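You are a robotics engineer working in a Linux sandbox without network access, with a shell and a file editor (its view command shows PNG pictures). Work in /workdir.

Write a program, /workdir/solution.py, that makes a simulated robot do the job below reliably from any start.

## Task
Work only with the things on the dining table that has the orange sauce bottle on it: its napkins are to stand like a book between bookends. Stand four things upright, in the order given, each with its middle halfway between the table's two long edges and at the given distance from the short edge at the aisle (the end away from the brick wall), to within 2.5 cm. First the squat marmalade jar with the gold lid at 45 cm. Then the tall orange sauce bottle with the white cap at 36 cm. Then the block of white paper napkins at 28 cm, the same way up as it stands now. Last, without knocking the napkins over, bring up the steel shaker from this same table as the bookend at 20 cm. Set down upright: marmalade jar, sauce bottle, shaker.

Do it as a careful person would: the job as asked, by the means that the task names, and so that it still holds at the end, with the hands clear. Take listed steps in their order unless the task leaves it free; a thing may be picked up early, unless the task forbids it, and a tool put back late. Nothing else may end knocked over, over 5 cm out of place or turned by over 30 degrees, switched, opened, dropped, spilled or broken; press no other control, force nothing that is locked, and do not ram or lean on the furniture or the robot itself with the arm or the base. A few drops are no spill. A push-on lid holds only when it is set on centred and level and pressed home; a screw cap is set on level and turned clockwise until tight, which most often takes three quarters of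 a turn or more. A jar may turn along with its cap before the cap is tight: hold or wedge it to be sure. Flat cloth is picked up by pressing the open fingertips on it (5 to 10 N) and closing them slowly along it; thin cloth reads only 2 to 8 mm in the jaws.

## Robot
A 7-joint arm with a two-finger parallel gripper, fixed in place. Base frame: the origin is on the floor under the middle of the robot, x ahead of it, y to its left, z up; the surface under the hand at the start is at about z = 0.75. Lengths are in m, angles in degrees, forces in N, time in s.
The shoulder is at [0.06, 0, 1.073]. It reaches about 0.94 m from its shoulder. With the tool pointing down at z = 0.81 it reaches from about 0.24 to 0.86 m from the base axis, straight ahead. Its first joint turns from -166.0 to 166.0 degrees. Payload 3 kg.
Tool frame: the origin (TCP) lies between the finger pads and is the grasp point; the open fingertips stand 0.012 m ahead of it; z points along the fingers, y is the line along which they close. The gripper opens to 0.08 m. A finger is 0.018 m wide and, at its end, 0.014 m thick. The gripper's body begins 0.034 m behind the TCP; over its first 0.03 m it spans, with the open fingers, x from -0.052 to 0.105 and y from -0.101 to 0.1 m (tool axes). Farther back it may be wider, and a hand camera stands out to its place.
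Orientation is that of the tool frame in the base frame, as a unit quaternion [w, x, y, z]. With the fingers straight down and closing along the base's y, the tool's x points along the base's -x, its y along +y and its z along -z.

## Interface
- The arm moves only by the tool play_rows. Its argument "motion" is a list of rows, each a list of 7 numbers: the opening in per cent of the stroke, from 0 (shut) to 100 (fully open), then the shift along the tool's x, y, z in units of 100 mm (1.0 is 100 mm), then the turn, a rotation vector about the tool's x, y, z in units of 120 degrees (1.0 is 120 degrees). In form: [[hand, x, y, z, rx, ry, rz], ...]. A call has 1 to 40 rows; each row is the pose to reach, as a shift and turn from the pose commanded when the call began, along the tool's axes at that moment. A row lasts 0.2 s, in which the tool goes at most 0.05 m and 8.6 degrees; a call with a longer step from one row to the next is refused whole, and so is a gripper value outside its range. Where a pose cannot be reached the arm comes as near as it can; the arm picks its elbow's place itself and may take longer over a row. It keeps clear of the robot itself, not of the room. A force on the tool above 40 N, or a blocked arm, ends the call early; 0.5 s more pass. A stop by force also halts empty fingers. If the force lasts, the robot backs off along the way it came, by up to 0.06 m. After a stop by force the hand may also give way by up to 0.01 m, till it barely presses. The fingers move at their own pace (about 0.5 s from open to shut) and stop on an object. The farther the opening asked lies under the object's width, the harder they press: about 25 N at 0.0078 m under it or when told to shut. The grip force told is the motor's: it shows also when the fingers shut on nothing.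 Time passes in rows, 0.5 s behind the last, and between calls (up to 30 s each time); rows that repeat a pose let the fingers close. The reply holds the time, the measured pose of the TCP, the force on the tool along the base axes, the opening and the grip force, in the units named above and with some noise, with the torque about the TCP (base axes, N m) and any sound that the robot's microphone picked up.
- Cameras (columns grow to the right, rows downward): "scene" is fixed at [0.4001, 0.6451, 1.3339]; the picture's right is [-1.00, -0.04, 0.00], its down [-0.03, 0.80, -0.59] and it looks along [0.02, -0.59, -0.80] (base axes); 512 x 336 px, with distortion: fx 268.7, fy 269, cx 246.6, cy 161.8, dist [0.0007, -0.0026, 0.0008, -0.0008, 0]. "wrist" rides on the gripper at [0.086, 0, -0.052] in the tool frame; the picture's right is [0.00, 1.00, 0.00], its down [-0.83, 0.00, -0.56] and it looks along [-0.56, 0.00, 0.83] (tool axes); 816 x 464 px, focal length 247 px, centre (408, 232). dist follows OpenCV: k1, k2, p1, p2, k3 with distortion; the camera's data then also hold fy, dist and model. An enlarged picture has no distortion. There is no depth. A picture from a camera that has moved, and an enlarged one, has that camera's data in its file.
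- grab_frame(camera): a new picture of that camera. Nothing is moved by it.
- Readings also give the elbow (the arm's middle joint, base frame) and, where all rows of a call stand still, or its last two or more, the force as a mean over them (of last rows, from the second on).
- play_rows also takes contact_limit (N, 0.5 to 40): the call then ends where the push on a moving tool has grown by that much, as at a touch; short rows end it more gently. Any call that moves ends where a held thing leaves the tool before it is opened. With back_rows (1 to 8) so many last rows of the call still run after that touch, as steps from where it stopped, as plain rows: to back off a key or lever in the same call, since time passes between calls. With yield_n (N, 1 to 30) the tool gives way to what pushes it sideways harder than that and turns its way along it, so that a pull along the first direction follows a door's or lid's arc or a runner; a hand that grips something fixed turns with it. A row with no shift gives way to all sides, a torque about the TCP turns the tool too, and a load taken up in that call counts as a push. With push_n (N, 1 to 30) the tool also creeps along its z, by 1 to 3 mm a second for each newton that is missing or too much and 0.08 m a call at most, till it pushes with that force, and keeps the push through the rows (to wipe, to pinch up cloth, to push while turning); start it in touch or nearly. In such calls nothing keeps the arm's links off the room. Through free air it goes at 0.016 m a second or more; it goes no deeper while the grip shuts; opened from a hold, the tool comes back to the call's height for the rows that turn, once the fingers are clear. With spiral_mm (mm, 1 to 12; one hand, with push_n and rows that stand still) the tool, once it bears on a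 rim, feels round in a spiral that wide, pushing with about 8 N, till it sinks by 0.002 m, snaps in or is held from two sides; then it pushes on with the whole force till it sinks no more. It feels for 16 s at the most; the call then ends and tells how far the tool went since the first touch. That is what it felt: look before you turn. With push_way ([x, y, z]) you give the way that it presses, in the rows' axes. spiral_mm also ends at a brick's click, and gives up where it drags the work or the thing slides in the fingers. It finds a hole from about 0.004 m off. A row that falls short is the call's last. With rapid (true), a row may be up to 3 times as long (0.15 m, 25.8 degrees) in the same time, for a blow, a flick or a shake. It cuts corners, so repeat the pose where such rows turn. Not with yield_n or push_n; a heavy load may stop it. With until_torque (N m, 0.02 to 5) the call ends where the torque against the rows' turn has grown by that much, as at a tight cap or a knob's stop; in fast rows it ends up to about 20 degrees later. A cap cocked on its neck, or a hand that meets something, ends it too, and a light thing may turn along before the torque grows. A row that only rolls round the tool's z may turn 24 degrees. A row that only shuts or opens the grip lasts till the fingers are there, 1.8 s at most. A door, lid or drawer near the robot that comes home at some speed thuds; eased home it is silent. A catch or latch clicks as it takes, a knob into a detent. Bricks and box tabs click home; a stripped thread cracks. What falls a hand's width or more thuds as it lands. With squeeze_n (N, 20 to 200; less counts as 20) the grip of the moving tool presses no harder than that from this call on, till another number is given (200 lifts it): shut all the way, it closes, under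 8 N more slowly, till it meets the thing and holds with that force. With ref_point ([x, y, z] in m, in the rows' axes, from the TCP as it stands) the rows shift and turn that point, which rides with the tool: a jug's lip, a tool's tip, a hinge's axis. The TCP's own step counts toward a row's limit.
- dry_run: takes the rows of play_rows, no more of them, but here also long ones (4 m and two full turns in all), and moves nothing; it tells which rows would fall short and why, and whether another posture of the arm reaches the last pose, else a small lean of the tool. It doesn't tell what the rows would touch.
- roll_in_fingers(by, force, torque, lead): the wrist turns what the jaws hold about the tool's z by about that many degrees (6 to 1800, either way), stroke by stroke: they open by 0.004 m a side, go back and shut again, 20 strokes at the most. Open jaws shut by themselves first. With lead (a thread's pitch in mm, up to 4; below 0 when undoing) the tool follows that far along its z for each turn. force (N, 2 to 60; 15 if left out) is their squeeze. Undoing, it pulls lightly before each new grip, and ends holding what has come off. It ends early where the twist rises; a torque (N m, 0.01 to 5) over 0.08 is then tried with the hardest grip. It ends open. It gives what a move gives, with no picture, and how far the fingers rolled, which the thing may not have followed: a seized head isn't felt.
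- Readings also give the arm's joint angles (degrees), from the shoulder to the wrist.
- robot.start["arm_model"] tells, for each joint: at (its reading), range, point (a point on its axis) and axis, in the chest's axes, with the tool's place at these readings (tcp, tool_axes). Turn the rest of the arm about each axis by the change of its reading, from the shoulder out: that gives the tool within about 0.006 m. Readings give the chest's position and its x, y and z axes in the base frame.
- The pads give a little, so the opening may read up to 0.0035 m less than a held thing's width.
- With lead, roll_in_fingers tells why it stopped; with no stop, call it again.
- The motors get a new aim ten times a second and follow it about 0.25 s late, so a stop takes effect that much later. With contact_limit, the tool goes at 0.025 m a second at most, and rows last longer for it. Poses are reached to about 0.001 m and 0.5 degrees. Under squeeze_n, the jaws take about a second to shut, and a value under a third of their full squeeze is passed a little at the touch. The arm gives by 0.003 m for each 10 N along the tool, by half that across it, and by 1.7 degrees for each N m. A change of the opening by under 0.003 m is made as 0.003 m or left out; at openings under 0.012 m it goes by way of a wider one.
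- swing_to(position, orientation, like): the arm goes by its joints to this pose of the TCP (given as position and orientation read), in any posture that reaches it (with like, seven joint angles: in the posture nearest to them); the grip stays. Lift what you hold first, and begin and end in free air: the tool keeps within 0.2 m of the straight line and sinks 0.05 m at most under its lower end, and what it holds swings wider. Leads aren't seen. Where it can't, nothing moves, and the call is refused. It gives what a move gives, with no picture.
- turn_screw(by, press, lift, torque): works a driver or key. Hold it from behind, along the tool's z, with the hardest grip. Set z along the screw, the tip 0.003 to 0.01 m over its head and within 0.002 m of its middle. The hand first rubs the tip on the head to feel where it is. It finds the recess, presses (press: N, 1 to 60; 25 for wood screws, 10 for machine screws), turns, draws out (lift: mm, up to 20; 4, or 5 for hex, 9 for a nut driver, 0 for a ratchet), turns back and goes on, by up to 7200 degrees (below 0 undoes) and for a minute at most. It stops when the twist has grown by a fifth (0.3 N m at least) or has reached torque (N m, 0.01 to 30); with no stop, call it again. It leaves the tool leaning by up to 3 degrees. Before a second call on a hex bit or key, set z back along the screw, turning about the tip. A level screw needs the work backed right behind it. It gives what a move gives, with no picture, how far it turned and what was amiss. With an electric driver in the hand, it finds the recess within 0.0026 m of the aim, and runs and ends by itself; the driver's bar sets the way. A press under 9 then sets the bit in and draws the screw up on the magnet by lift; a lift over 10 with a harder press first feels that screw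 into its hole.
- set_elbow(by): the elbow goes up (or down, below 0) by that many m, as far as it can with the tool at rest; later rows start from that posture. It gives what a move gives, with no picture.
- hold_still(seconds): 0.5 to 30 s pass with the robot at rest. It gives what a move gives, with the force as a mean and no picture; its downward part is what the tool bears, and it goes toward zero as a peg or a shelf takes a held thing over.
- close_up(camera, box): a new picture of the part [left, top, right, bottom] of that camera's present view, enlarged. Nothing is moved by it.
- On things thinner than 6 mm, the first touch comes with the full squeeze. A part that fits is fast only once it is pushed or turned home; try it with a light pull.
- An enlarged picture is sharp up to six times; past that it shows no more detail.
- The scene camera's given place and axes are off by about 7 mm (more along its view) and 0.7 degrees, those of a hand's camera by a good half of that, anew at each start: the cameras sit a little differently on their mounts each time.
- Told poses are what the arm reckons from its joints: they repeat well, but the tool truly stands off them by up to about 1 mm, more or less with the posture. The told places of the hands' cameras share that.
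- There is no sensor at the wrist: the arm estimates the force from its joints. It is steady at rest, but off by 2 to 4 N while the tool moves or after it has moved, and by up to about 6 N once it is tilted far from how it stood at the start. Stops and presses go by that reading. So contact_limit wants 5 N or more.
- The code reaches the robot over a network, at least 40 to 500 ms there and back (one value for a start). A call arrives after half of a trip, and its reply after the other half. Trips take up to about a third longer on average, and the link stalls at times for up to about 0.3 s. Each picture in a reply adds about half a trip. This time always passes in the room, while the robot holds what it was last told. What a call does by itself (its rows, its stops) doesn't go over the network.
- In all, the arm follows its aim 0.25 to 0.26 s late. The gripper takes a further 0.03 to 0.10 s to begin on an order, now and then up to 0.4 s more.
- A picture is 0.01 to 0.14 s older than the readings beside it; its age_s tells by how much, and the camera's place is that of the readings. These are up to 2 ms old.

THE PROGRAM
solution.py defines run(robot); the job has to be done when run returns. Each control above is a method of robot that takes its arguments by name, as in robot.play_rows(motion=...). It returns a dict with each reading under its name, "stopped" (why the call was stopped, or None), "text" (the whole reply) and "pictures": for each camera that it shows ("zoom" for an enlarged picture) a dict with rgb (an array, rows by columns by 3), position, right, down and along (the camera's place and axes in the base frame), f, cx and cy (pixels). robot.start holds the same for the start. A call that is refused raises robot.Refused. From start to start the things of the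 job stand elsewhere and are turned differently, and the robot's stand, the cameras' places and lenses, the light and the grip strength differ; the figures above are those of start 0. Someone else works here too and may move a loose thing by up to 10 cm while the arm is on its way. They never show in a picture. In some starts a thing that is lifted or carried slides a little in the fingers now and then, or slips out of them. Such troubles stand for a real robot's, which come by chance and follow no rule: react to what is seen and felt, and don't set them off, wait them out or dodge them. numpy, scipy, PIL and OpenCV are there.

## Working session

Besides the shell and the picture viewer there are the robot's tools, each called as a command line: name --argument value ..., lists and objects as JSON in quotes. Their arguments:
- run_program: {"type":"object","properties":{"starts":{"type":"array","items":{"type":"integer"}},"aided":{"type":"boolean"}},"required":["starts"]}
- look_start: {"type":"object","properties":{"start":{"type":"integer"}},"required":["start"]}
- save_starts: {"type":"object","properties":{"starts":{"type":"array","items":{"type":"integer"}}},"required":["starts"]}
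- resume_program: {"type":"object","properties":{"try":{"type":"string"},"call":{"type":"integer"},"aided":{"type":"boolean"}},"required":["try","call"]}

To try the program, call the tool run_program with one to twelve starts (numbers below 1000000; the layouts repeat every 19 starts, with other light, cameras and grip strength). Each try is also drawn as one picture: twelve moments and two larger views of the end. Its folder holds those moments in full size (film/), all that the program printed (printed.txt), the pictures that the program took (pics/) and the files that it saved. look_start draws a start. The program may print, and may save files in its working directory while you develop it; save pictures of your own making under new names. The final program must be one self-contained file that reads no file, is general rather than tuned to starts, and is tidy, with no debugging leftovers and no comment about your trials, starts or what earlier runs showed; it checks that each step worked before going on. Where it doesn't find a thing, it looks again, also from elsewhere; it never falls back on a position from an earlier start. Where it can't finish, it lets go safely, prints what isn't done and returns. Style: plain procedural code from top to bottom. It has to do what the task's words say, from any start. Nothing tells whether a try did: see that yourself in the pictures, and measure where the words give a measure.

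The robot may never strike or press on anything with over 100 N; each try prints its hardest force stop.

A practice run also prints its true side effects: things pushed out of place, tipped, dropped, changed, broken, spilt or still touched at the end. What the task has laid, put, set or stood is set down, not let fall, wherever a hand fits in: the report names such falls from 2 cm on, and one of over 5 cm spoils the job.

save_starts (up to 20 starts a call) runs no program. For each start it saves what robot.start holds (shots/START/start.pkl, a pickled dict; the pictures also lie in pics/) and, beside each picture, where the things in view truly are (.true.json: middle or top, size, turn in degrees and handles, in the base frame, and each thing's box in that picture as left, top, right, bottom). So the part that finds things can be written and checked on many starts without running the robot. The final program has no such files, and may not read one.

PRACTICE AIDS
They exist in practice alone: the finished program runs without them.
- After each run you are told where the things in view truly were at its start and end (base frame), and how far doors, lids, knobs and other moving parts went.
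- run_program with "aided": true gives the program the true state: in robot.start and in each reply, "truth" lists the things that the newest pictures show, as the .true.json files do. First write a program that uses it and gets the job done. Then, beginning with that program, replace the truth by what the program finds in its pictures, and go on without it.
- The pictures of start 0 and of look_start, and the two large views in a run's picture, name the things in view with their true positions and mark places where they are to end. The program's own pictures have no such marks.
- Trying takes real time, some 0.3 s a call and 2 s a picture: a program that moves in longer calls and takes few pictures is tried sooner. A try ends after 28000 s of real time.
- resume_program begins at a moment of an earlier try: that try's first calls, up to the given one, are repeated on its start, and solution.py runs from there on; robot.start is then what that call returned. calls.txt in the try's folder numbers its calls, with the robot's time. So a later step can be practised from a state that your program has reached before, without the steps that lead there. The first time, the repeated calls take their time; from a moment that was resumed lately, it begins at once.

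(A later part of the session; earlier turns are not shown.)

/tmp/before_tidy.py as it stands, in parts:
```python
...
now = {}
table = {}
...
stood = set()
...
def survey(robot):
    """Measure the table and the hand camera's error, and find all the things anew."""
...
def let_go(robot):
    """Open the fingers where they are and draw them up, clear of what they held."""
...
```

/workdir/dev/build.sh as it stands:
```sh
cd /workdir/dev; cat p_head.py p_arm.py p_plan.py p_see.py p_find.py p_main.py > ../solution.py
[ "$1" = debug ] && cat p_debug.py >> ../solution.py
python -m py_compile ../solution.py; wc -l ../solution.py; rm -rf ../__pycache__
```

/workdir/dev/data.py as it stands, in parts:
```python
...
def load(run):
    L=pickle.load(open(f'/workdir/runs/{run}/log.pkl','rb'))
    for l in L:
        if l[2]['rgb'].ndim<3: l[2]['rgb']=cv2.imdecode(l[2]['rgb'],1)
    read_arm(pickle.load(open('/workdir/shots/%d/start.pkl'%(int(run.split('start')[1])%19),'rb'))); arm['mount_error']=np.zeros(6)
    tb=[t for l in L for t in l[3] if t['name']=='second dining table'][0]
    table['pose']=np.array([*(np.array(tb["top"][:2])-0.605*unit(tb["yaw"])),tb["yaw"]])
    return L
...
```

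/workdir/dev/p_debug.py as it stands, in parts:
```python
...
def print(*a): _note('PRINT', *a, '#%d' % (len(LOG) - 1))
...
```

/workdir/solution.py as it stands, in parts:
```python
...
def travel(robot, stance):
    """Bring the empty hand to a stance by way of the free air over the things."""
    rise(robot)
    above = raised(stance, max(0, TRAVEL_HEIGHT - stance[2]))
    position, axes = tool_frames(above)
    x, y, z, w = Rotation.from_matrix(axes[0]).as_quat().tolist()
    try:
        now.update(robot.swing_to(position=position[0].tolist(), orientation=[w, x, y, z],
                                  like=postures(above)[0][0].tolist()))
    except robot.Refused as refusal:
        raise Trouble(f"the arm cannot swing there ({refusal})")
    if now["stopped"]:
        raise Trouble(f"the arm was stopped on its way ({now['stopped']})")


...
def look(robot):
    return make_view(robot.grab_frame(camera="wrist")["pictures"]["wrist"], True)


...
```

```bash
cd /workdir; python - <<'E'
import re
s=open('/tmp/chk.py').read()
new='''R={224:((0.771,0.601,45),[(0.65,0.48),(0.588,0.418),(0.53,0.362),(0.473,0.304)]),
225:((0.771,0.672,45),[(0.65,0.552),(0.588,0.491),(0.531,0.432),(0.474,0.375)]),
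226:((0.771,0.672,45),[(0.651,0.552),(0.589,0.49),(0.53,0.432),(0.475,0.375)]),
227:((0.735,0.566,45),[(0.615,0.445),(0.551,0.382),(0.494,0.326),(0.438,0.271)]),
228:((0.806,0.636,45),[(0.685,0.516),(0.621,0.453),(0.567,0.396),(0.508,0.34)]),
229:((0.736,0.636,45),[(0.617,0.517),(0.552,0.451),(0.497,0.394),(0.439,0.34)]),
230:((0.806,0.636,45),[(0.685,0.516),(0.621,0.453),(0.565,0.396),(0.508,0.339)]),
231:((0.736,0.636,45),[(0.616,0.517),(0.55,0.453),(0.494,0.395),(0.438,0.339)]),
232:((0.771,0.601,45),[(0.651,0.481),(0.587,0.414),(0.533,0.359),(0.475,0.303)]),
233:((1.02,-0.12,0),[(0.85,-0.121),(0.761,-0.119),(0.68,-0.12),(0.6,-0.119)])}
'''
s=s[:s.index('R={')]+new+s[s.index('M=np'):]
exec(s.replace('021_','022_'))
import glob
# pictures round each move: first picture after gripping, last one before release, first one after release
out=[]
for st in (226,230,231,232):
    calls=[(int(l.split()[0]),l.split()[3]) for l in open(f'runs/022_start{st}/calls.txt')]
    grabs=[n for n,k in calls if k=='grab_frame']; pics=sorted(glob.glob(f'runs/022_start{st}/pics/*_wrist.png'))[1:]
    print(st,''.join(k[0] if k!='swing_to' else ' %d:s'%n for n,k in calls))
E
cmp solution.py runs/022_start224/solution.py && echo same file; grep -n "#" solution.py
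```

```text
224 vs marks [6. 8. 7. 6.] vs seen edge [-13. -11. -11. -13.] across [-0.  0.  1.  1.]
225 vs marks [ 7. 10.  7.  7.] vs seen edge [-12.  -9. -11. -12.] across [ 1.  1. -0. -0.]
226 vs marks [ 7. 10.  6.  8.] vs seen edge [-12.  -9. -12. -11.] across [-0. -0.  1. -1.]
227 vs marks [7. 7. 6. 8.] vs seen edge [-12. -12. -12. -11.] across [-1. -0.  1.  1.]
228 vs marks [7. 7. 8. 7.] vs seen edge [-12. -12. -11. -12.] across [ 1.  1. -1.  1.]
229 vs marks [9. 6. 6. 8.] vs seen edge [-10. -13. -12. -11.] across [-0. -1. -2.  1.]
230 vs marks [7. 7. 6. 6.] vs seen edge [-12. -12. -12. -13.] across [1. 1. 1. 1.]
231 vs marks [8. 6. 5. 6.] vs seen edge [-11. -13. -14. -13.] across [1. 2. 1. 1.]
232 vs marks [7. 5. 7. 7.] vs seen edge [-12. -14. -11. -12.] across [-0. -2. -3. -1.]
233 vs marks [7. 8. 7. 7.] vs seen edge [-12. -11. -12. -12.] across [-1.  1.  0.  1.]
worst mm 9.716599203612185 14.492706896100255
226 p 2:sg 4:sg 6:sg 8:sg 10:sgpgppgpgpgpgpgpgpgpgpppppgp 38:sgpgppgpgpgpgpgpgpgpgpgpgpgpppppgp 72:sgpgppgpgpgpgpppgp 90:sgpgppgpgpgpgpgpgpgpgpppppgp 118:sgpgppgpgpgpgpgpgpppppgp 142:sgpgppgpgpgpgpgpgpgpgpppppgp 170:sg 172:sg 174:sg
230 p 2:sg 4:sg 6:sg 8:sg 10:sgpgppgpgpgpgpgpgpgpgpppppgp 38:sgpgppgpgpgpgpgpgpgpgpgpgpgpgpppppgp 74:sgpgppgpgpgpgpgpgpgpgpppppgp 102:sgpgppgpgpgpgpgpgpgpgpgpgpppppgp 134:sgpgppgpgpgpgpppppgp 154:sgpgppgpgpgpgpppppgp 174:sg 176:sg 178:sg
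231  1:sg 3:sg 5:sg 7:sg 9:sgpgppgpgpgpgpgpgpppppgp 33:sgpgppgpgpgpgpgpgpgpgpgpgpgpgpgpppppgp 71:sgpgppgpgpgpgpppgp 89:sgpgppgpgpgpgpgpgpppppgp 113:sgpgppgpgpgpgpppgp 131:sgpgppgpgpgpgpgpgpgpgpgpgpgpgpppppgp 167:sg 169:sg 171:sg
232  1:sg 3:sg 5:sg 7:sg 9:sgpgppgpgpgpgpgpgpppppgp 33:sgpgppgpgpgpgpgpgpgpgpgpppppgp 63:sgpgppgpgpgpgpppppgp 83:sgpgppgpgpgpgpppgp 101:sgpgppgpgpgpgpgpgpgpgpppppgp 129:sgpgppgpgpgpgpgpgpgpgpgpgpgpgpppppgp 165:sg 167:sg 169:sg
same file
15:CLOTH_HANG = 0.012  # how far the hanging cloth stands out beyond the edge that is seen from above
22:# Where the hand looks from: distance from the aisle edge and from the middle line, height, heading, tilt.
26:# The room that a thing takes, as upright prisms: half length, half width, corner radius, top.
37:# How a thing is held: its top, how far its rim reaches from the TCP towards the hand, the lowest
38:# height for the TCP, the TCP's offset from its middle, its width in the jaws, the tool's tilts.
46:# For a fallen thing: how far its middle lies from its foot, and how high its axis lies.
87:# ---------------------------------------------------------------- the arm
88:# A stance of the tool is x, y, height over the table, heading of its camera side, tilt towards that side.
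215:# ---------------------------------------------------------------- planning
406:# ---------------------------------------------------------------- seeing
767:# ---------------------------------------------------------------- the job
```

View /tmp/ends.png

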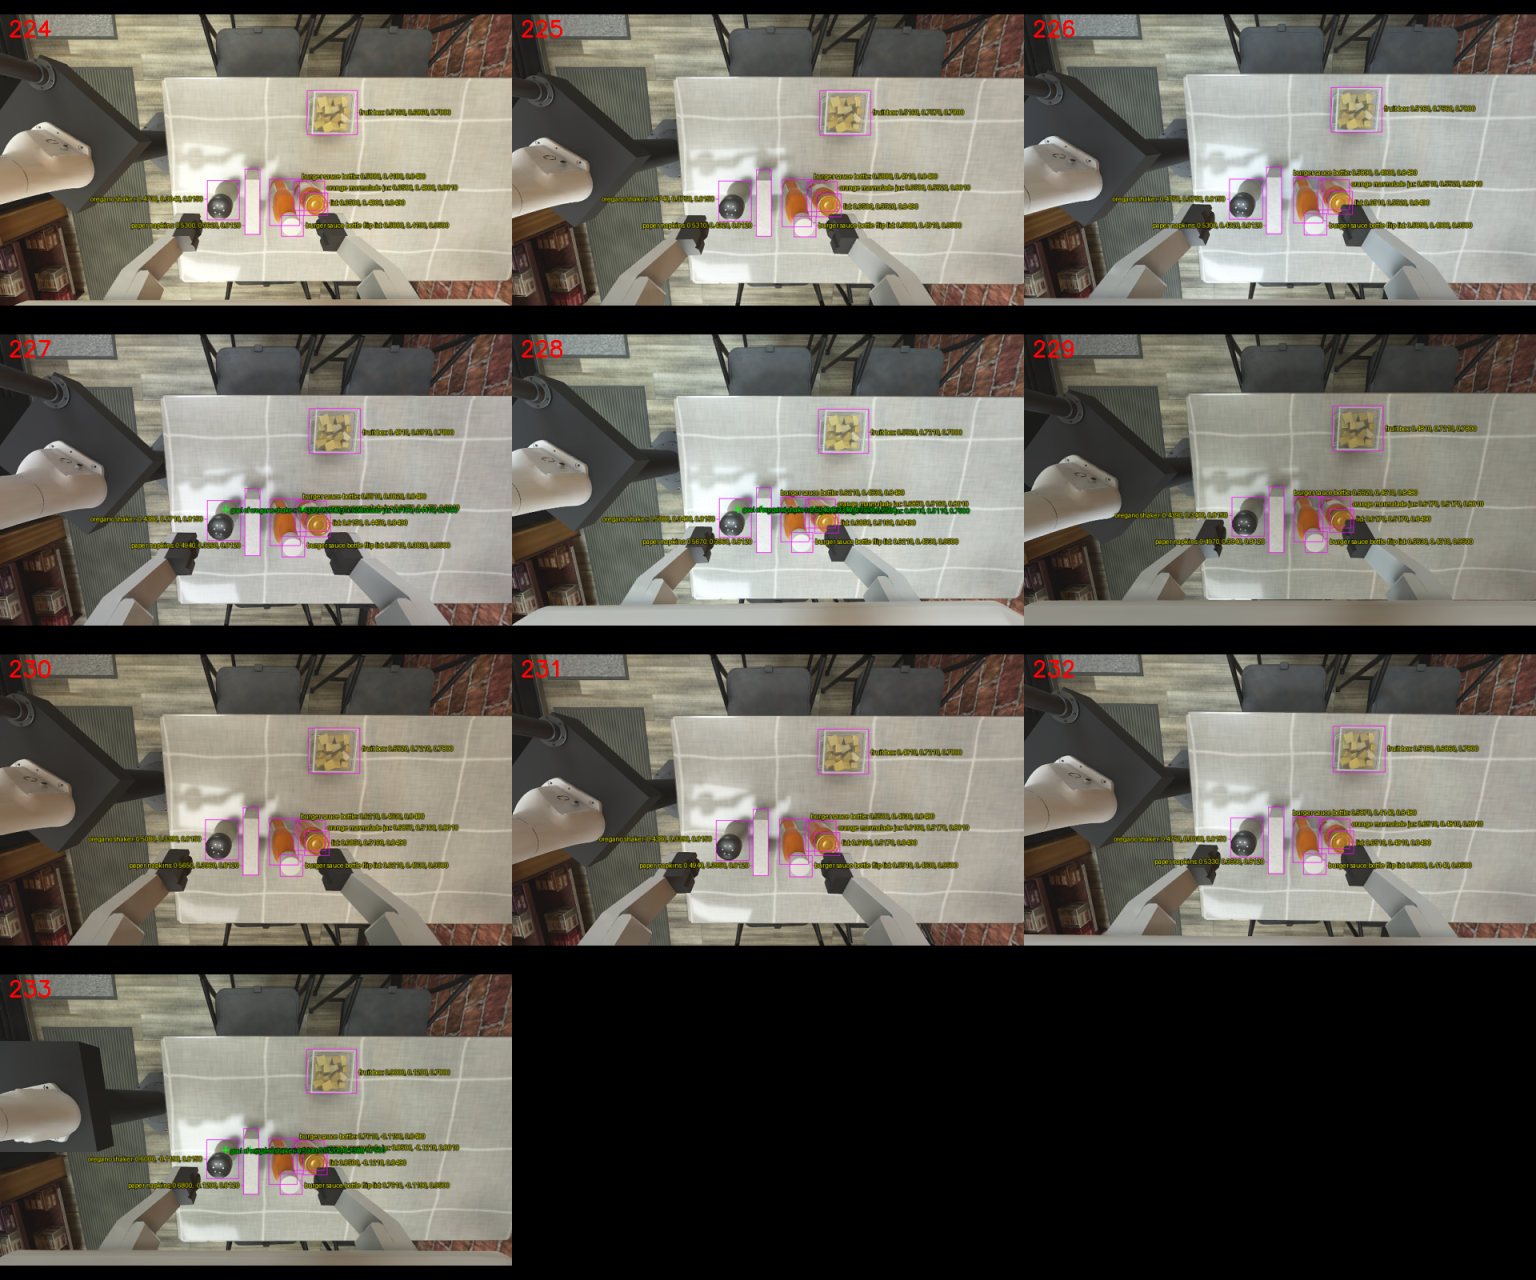

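```bash
cd /workdir; python - <<'E'
import cv2,numpy as np,glob
out=[]
for s,a,b in [(226,72,90),(226,118,142),(230,102,134),(230,134,154),(231,71,89),(231,113,131),(232,83,101)]:
    calls=[int(l.split()[0]) for l in open(f'runs/022_start{s}/calls.txt') if 'grab_frame' in l]
    pics=sorted(glob.glob(f'runs/022_start{s}/pics/*_wrist.png'))[1:]
    ids=[c for c in calls if a<c<b]; r=[]
    for i in [ids[3]]+ids[-3:]:
        im=cv2.imread(pics[calls.index(i)])[90:460,228:588].copy(); cv2.putText(im,f'{s} #{i}',(5,20),0,0.6,(0,0,255),2); r.append(cv2.resize(im,(240,246),interpolation=cv2.INTER_AREA))
    out.append(np.hstack(r))
cv2.imwrite('/tmp/v.png',np.vstack(out))
E
```

```text
(no output)
```

View /tmp/v.png

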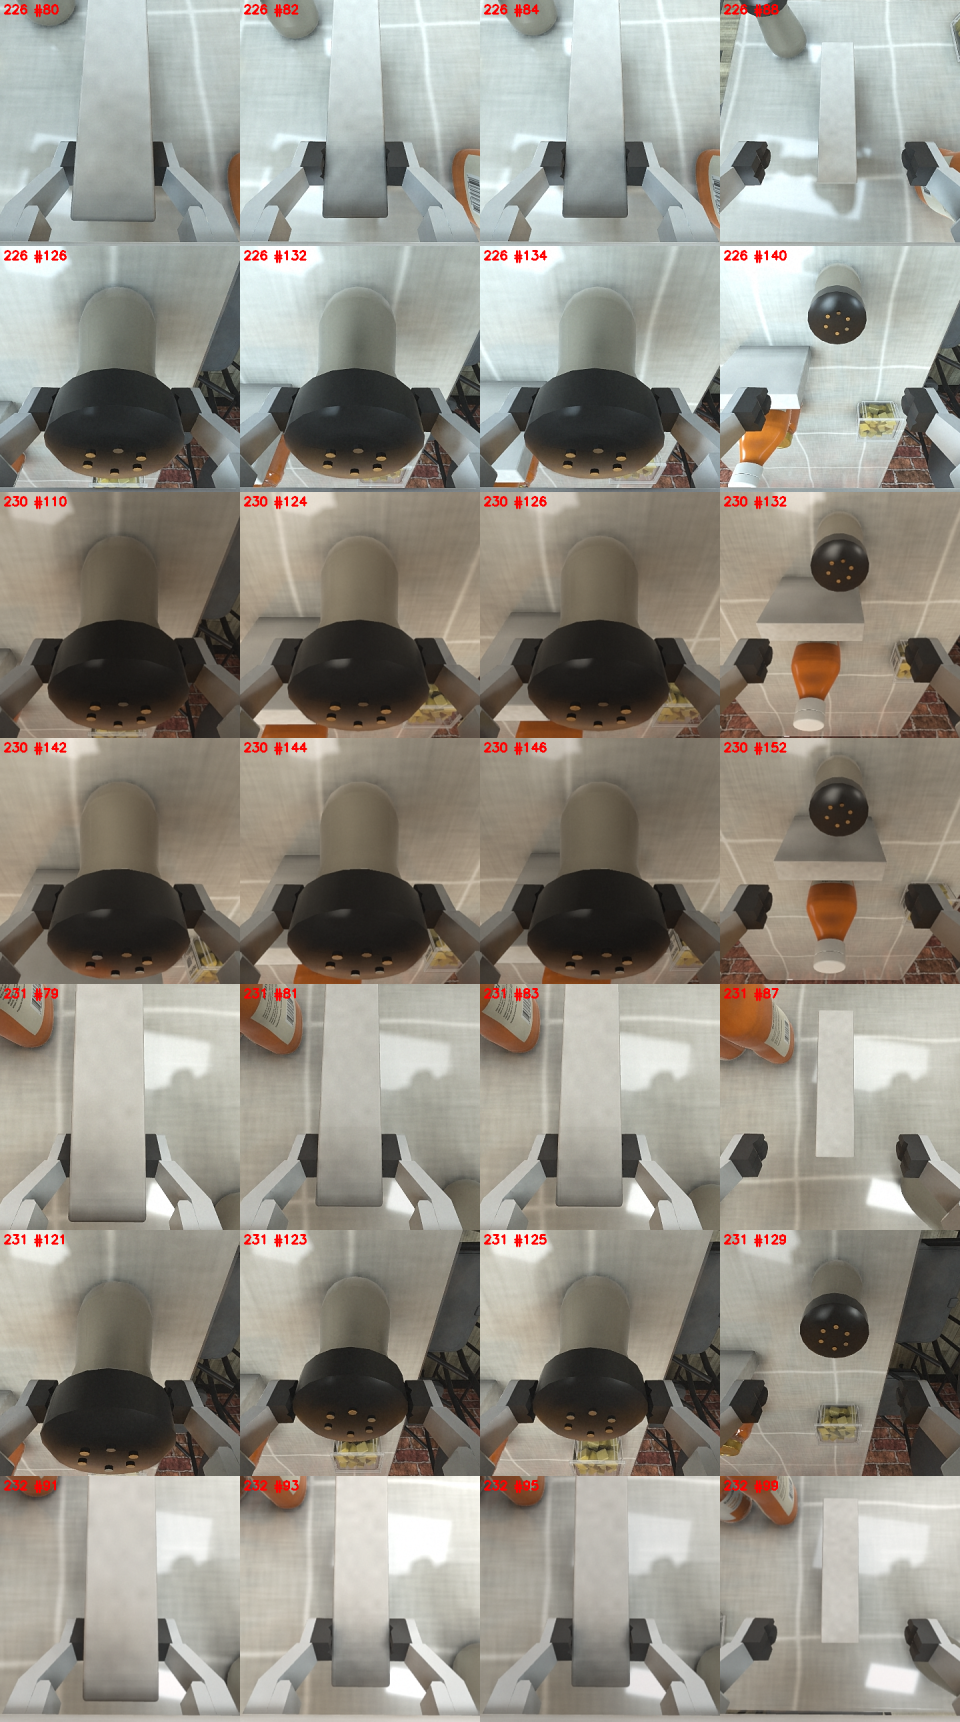

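```bash
cd /workdir; cp solution.py dev/final_solution.py; cat > solution.py <<'E'
def run(robot):
    s = robot.start
    print("stopped:", s["stopped"], "| width", s["grip_width"], "| grip", s["grip_force"], "| z", s["position"][2], "| force", s["contact_force"])
    print([l for l in s["text"].splitlines() if "sound" in l.lower() or "thud" in l.lower()])
E
sed -n 133,137p runs/022_start226/calls.txt; echo; sed -n '125,129p;145,149p' runs/022_start230/calls.txt
```

```text
133 237.8 s play_rows
134 238.0 s grab_frame
135 240.2 s play_rows
136 242.3 s play_rows
137 243.8 s play_rows

125 221.0 s play_rows
126 221.2 s grab_frame
127 223.4 s play_rows
128 225.6 s play_rows
129 227.3 s play_rows
145 255.1 s play_rows
146 255.3 s grab_frame
147 257.2 s play_rows
148 259.3 s play_rows
149 260.8 s play_rows
```

resume_program --try "021_start217" --call 144

```text
start 217: the program ran to its end; ended at 249 s after 0 calls; force stops 0; side effects: none; picture: runs/023_start217/film.png
truly, at the start (base frame, m): orange marmalade jar middle [0.745, 0.385, 0.801], turned -42.0 degrees; second dining table top [0.771, 0.601, 0.75], turned 45.0 degrees; burger sauce bottle middle [0.558, 0.138, 0.848], turned 135.0 degrees; paper napkins middle [0.431, 0.4, 0.812], turned 135.0 degrees; oregano shaker middle [0.248, 0.417, 0.815], turned 45.0 degrees
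truly, at the end (base frame, m): orange marmalade jar middle [0.65, 0.481, 0.801], turned -42.0 degrees; second dining table top [0.771, 0.601, 0.75], turned 45.0 degrees; burger sauce bottle middle [0.587, 0.416, 0.848], turned 136.0 degrees; paper napkins middle [0.531, 0.359, 0.812], turned 135.0 degrees; oregano shaker middle [0.391, 0.329, 0.815], turned 41.0 degrees; burger sauce bottle flip lid middle [0.587, 0.417, 0.95], turned to -0.0 degrees (shut 0.0, open 150.0); lid middle [0.65, 0.481, 0.849], turned -42.0 degrees; fruit box middle [0.516, 0.686, 0.78], turned 45.0 degrees
truly, parts that move: burger sauce bottle flip lid turns from 0 (shut) to 150 (open) degrees: -0 at the start, -0 to -0 on the way, -0 at the end
stopped: stopped in row 6: the force on the tool changed by as much as was asked; the commanded pose now lies on the row's line, as far along as the tool got | width 0.0645 | grip 0.0 | z 0.8885 | force [0.0, -0.6, -0.2]
[]
```

resume_program --try "021_start222" --call 118

```text
start 222: the program ran to its end; ended at 196 s after 0 calls; force stops 0; side effects: shaker is still touched; picture: runs/024_start222/film.png
truly, at the start (base frame, m): orange marmalade jar middle [0.753, 0.481, 0.801], turned -157.0 degrees; second dining table top [0.7, 0.672, 0.75], turned 45.0 degrees; burger sauce bottle middle [0.576, 0.242, 0.848], turned 135.0 degrees; paper napkins middle [0.367, 0.5, 0.812], turned 135.0 degrees; oregano shaker middle [0.177, 0.488, 0.815], turned 45.0 degrees; burger sauce bottle flip lid middle [0.577, 0.243, 0.95], turned to -0.0 degrees (shut 0.0, open 150.0); lid middle [0.753, 0.481, 0.849], turned -157.0 degrees
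truly, at the end (base frame, m): orange marmalade jar middle [0.579, 0.55, 0.801], turned -157.0 degrees; second dining table top [0.7, 0.672, 0.75], turned 45.0 degrees; burger sauce bottle middle [0.516, 0.488, 0.848], turned 136.0 degrees; paper napkins middle [0.46, 0.432, 0.812], turned 135.0 degrees; oregano shaker middle [0.25, 0.438, 0.819], turned 52.0 degrees; burger sauce bottle flip lid middle [0.517, 0.488, 0.95], turned to -0.0 degrees (shut 0.0, open 150.0); lid middle [0.579, 0.55, 0.849], turned -157.0 degrees; fruit box middle [0.446, 0.757, 0.78], turned 45.0 degrees
truly, parts that move: burger sauce bottle flip lid turns from 0 (shut) to 150 (open) degrees: -0 at the start, -0 to -0 on the way, -0 at the end
stopped: stopped in row 2: the held thing left the tool; the commanded pose is now the measured one | width 0.0585 | grip 0.7 | z 0.8921 | force [-0.3, -0.4, -0.7]
[]
```

resume_program --try "022_start226" --call 135

```text
start 226: the program ran to its end; ended at 240 s after 0 calls; force stops 0; side effects: shaker is still touched; picture: runs/025_start226/film.png
truly, at the start (base frame, m): orange marmalade jar middle [0.751, 0.433, 0.801], turned 122.0 degrees; second dining table top [0.771, 0.672, 0.75], turned 45.0 degrees; burger sauce bottle middle [0.481, 0.273, 0.848], turned 135.0 degrees; paper napkins middle [0.423, 0.457, 0.812], turned 135.0 degrees; oregano shaker middle [0.248, 0.488, 0.815], turned 45.0 degrees; burger sauce bottle flip lid middle [0.481, 0.273, 0.95], turned to -0.0 degrees (shut 0.0, open 150.0)
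truly, at the end (base frame, m): orange marmalade jar middle [0.651, 0.552, 0.801], turned 122.0 degrees; second dining table top [0.771, 0.672, 0.75], turned 45.0 degrees; burger sauce bottle middle [0.589, 0.49, 0.848], turned 136.0 degrees; paper napkins middle [0.53, 0.432, 0.812], turned 135.0 degrees; oregano shaker middle [0.335, 0.426, 0.815], turned 45.0 degrees; burger sauce bottle flip lid middle [0.589, 0.49, 0.95], turned to -0.0 degrees (shut 0.0, open 150.0); lid middle [0.651, 0.552, 0.849], turned 122.0 degrees; fruit box middle [0.516, 0.756, 0.78], turned 45.0 degrees
truly, parts that move: burger sauce bottle flip lid turns from 0 (shut) to 150 (open) degrees: -0 at the start, -0 to -0 on the way, -0 at the end
stopped: stopped in row 6: the held thing left the tool; the commanded pose is now the measured one | width 0.0579 | grip 0.5 | z 0.889 | force [3.8, 0.6, -1.1]
[]
```

resume_program --try "022_start230" --call 127

```text
start 230: the program ran to its end; ended at 224 s after 0 calls; force stops 0; side effects: none; picture: runs/026_start230/film.png
truly, at the start (base frame, m): orange marmalade jar middle [0.603, 0.394, 0.801], turned 48.0 degrees; second dining table top [0.806, 0.636, 0.75], turned 45.0 degrees; burger sauce bottle middle [0.634, 0.197, 0.848], turned 135.0 degrees; paper napkins middle [0.486, 0.521, 0.812], turned 135.0 degrees; oregano shaker middle [0.283, 0.452, 0.815], turned 45.0 degrees; burger sauce bottle flip lid middle [0.635, 0.197, 0.95], turned to -0.0 degrees (shut 0.0, open 150.0); lid middle [0.603, 0.394, 0.849], turned 48.0 degrees
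truly, at the end (base frame, m): orange marmalade jar middle [0.685, 0.516, 0.801], turned 64.0 degrees; second dining table top [0.806, 0.636, 0.75], turned 45.0 degrees; burger sauce bottle middle [0.621, 0.453, 0.848], turned 136.0 degrees; paper napkins middle [0.565, 0.396, 0.812], turned 135.0 degrees; oregano shaker middle [0.465, 0.351, 0.815], turned 39.0 degrees; burger sauce bottle flip lid middle [0.621, 0.453, 0.95], turned to -0.0 degrees (shut 0.0, open 150.0); lid middle [0.685, 0.516, 0.849], turned 64.0 degrees; fruit box middle [0.552, 0.721, 0.78], turned 45.0 degrees
truly, parts that move: burger sauce bottle flip lid turns from 0 (shut) to 150 (open) degrees: -0 at the start, -0 to -0 on the way, -0 at the end
stopped: stopped in row 6: the held thing left the tool; the commanded pose is now the measured one | width 0.0554 | grip 0.0 | z 0.89 | force [-1.1, 1.9, 0.4]
[]
```

resume_program --try "022_start230" --call 147

```text
start 230: the program ran to its end; ended at 257 s after 0 calls; force stops 0; side effects: shaker tipped; shaker was dropped, not set down; picture: runs/027_start230/film.png
truly, at the start (base frame, m): orange marmalade jar middle [0.603, 0.394, 0.801], turned 48.0 degrees; second dining table top [0.806, 0.636, 0.75], turned 45.0 degrees; burger sauce bottle middle [0.634, 0.197, 0.848], turned 135.0 degrees; paper napkins middle [0.486, 0.521, 0.812], turned 135.0 degrees; oregano shaker middle [0.283, 0.452, 0.815], turned 45.0 degrees; burger sauce bottle flip lid middle [0.635, 0.197, 0.95], turned to -0.0 degrees (shut 0.0, open 150.0); lid middle [0.603, 0.394, 0.849], turned 48.0 degrees
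truly, at the end (base frame, m): orange marmalade jar middle [0.685, 0.516, 0.801], turned 64.0 degrees; second dining table top [0.806, 0.636, 0.75], turned 45.0 degrees; burger sauce bottle middle [0.621, 0.453, 0.848], turned 136.0 degrees; paper napkins middle [0.584, 0.41, 0.812], turned 152.0 degrees; oregano shaker middle [0.559, 0.257, 0.784], turned -4.0 degrees; burger sauce bottle flip lid middle [0.621, 0.453, 0.95], turned to -0.0 degrees (shut 0.0, open 150.0); lid middle [0.685, 0.516, 0.849], turned 64.0 degrees; fruit box middle [0.552, 0.721, 0.78], turned 45.0 degrees
truly, parts that move: burger sauce bottle flip lid turns from 0 (shut) to 150 (open) degrees: -0 at the start, -0 to -0 on the way, -0 at the end
stopped: None | width 0.0586 | grip 0.0 | z 0.8878 | force [-1.2, 0.8, -1.9]
[]
```

```bash
cd /workdir; cp dev/final_solution.py solution.py; cmp solution.py runs/022_start233/solution.py && cmp solution.py runs/021_start214/solution.py && echo "solution.py is the tested file"; wc -l solution.py
```

```text
solution.py is the tested file
1008 solution.py
```

```bash
cd /workdir; cmp solution.py runs/022_start233/solution.py && echo "solution.py is the tested file"; ls runs/027_start230 runs/027_start230/film runs/027_start230/pics; tail -5 runs/027_start230/calls.txt; sed -n '143,156p' runs/022_start230/calls.txt
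```

```text
solution.py is the tested file
runs/027_start230:
calls.txt
film
film.png
printed.txt
solution.py

runs/027_start230/film:
00_221s.png
01_221s.png
02_236s.png
03_236s.png
04_236s.png
05_236s.png
06_249s.png
07_249s.png
08_249s.png
09_249s.png
10_257s.png
11_257s.png
143 252.6 s play_rows
144 252.8 s grab_frame
145 254.7 s play_rows
146 254.9 s grab_frame
147 256.9 s play_rows
143 252.9 s play_rows
144 253.1 s grab_frame
145 255.1 s play_rows
146 255.3 s grab_frame
147 257.2 s play_rows
148 259.3 s play_rows
149 260.8 s play_rows
150 263.5 s play_rows
151 264.9 s play_rows
152 265.1 s grab_frame
153 269.6 s play_rows
154 270.5 s swing_to
155 270.7 s grab_frame
156 273.9 s play_rowsls: cannot access 'runs/027_start230/pics': No such file or directory
```

View /workdir/runs/027_start230/film.png

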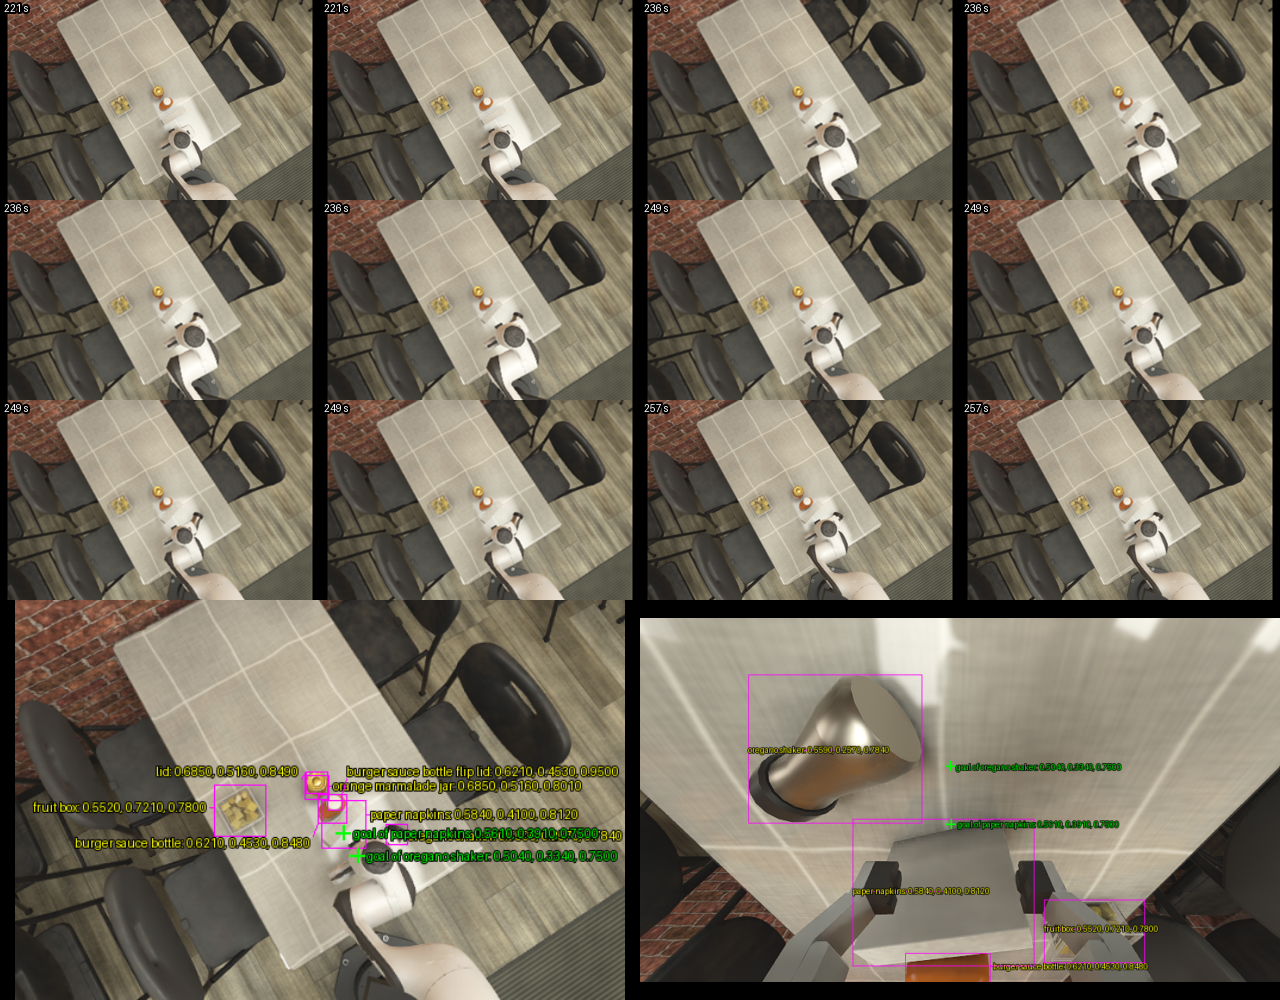

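```bash
cd /workdir; cat dev/mkresume.py; ls shots | tr '\n' ' '
```

```text
import pickle,sys,re,os,numpy as np
run=sys.argv[1]; extra=open(sys.argv[2]).read() if len(sys.argv)>2 else 'def before(robot): pass\n'
L=pickle.load(open(f'/workdir/runs/{run}/log.pkl','rb')); s=pickle.load(open('/workdir/shots/%d/start.pkl'%(int(run.split('start')[1])%19),'rb'))
pose=[float(x) for x in re.search(r'table \[(.*?)\] mount',open(f'/workdir/runs/{run}/out.txt').read())[1].split()]
os.system('sh /workdir/dev/build.sh debug')
open('/workdir/solution.py','a').write(f'''
{extra}
_read_arm = read_arm
def read_arm(start):
    _read_arm({{**start, 'arm_model': {s['arm_model']!r}, 'pictures': {{'wrist': _R.grab_frame(camera='wrist')['pictures']['wrist']}}}})
def first_survey(robot):
    table['pose'] = np.array({pose}); survey(robot); stood.update(n for n in GOALS if n in places); before(robot)
_run3 = run
def run(robot):
    global _R; _R = robot; _run3(robot)
''')
0 1 10 11 12 13 14 15 16 17 18 2 3 4 5 6 7 8 9 
```

```bash
cd /workdir; python - <<'E'
import pickle,os,numpy as np
s=pickle.load(open('/workdir/shots/%d/start.pkl'%(230%19),'rb'))
pose=[0.806-0.605*0.70711,0.636-0.605*0.70711,45.0]
os.system('sh /workdir/dev/build.sh debug')
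open('/workdir/solution.py','a').write(f'''
_read_arm = read_arm
def read_arm(start):
    _read_arm({{**start, 'arm_model': {s['arm_model']!r}, 'pictures': {{'wrist': _R.grab_frame(camera='wrist')['pictures']['wrist']}}}})
def first_survey(robot):
    now['opening'] = 0.0585; let_go(robot)
    table['pose'] = np.array({pose}); survey(robot); stood.update(('jar', 'bottle', 'napkins'))
_run3 = run
def run(robot):
    global _R; _R = robot; robot.start.setdefault('pictures', {{}}); _run3(robot)
''')
E
```

```text
1070 ../solution.py
```

resume_program --try "022_start230" --call 147 --aided true

```text
start 230: the program ran to its end; ended at 1748 s after 499 calls; force stops 0; side effects: shaker tipped; picture: runs/028_start230/film.png
truly, at the start (base frame, m): orange marmalade jar middle [0.603, 0.394, 0.801], turned 48.0 degrees; second dining table top [0.806, 0.636, 0.75], turned 45.0 degrees; burger sauce bottle middle [0.634, 0.197, 0.848], turned 135.0 degrees; paper napkins middle [0.486, 0.521, 0.812], turned 135.0 degrees; oregano shaker middle [0.283, 0.452, 0.815], turned 45.0 degrees; burger sauce bottle flip lid middle [0.635, 0.197, 0.95], turned to -0.0 degrees (shut 0.0, open 150.0); lid middle [0.603, 0.394, 0.849], turned 48.0 degrees
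truly, at the end (base frame, m): orange marmalade jar middle [0.685, 0.516, 0.801], turned 64.0 degrees; second dining table top [0.806, 0.636, 0.75], turned 45.0 degrees; burger sauce bottle middle [0.495, 0.41, 0.848], turned 136.0 degrees; paper napkins middle [0.384, 0.495, 0.812], turned 135.0 degrees; oregano shaker middle [0.603, 0.312, 0.784], turned 68.0 degrees; burger sauce bottle flip lid middle [0.496, 0.411, 0.95], turned to -0.0 degrees (shut 0.0, open 150.0); lid middle [0.685, 0.516, 0.849], turned 64.0 degrees
truly, parts that move: burger sauce bottle flip lid turns from 0 (shut) to 150 (open) degrees: -0 at the start, -0 to 0.1 on the way, -0 at the end
```

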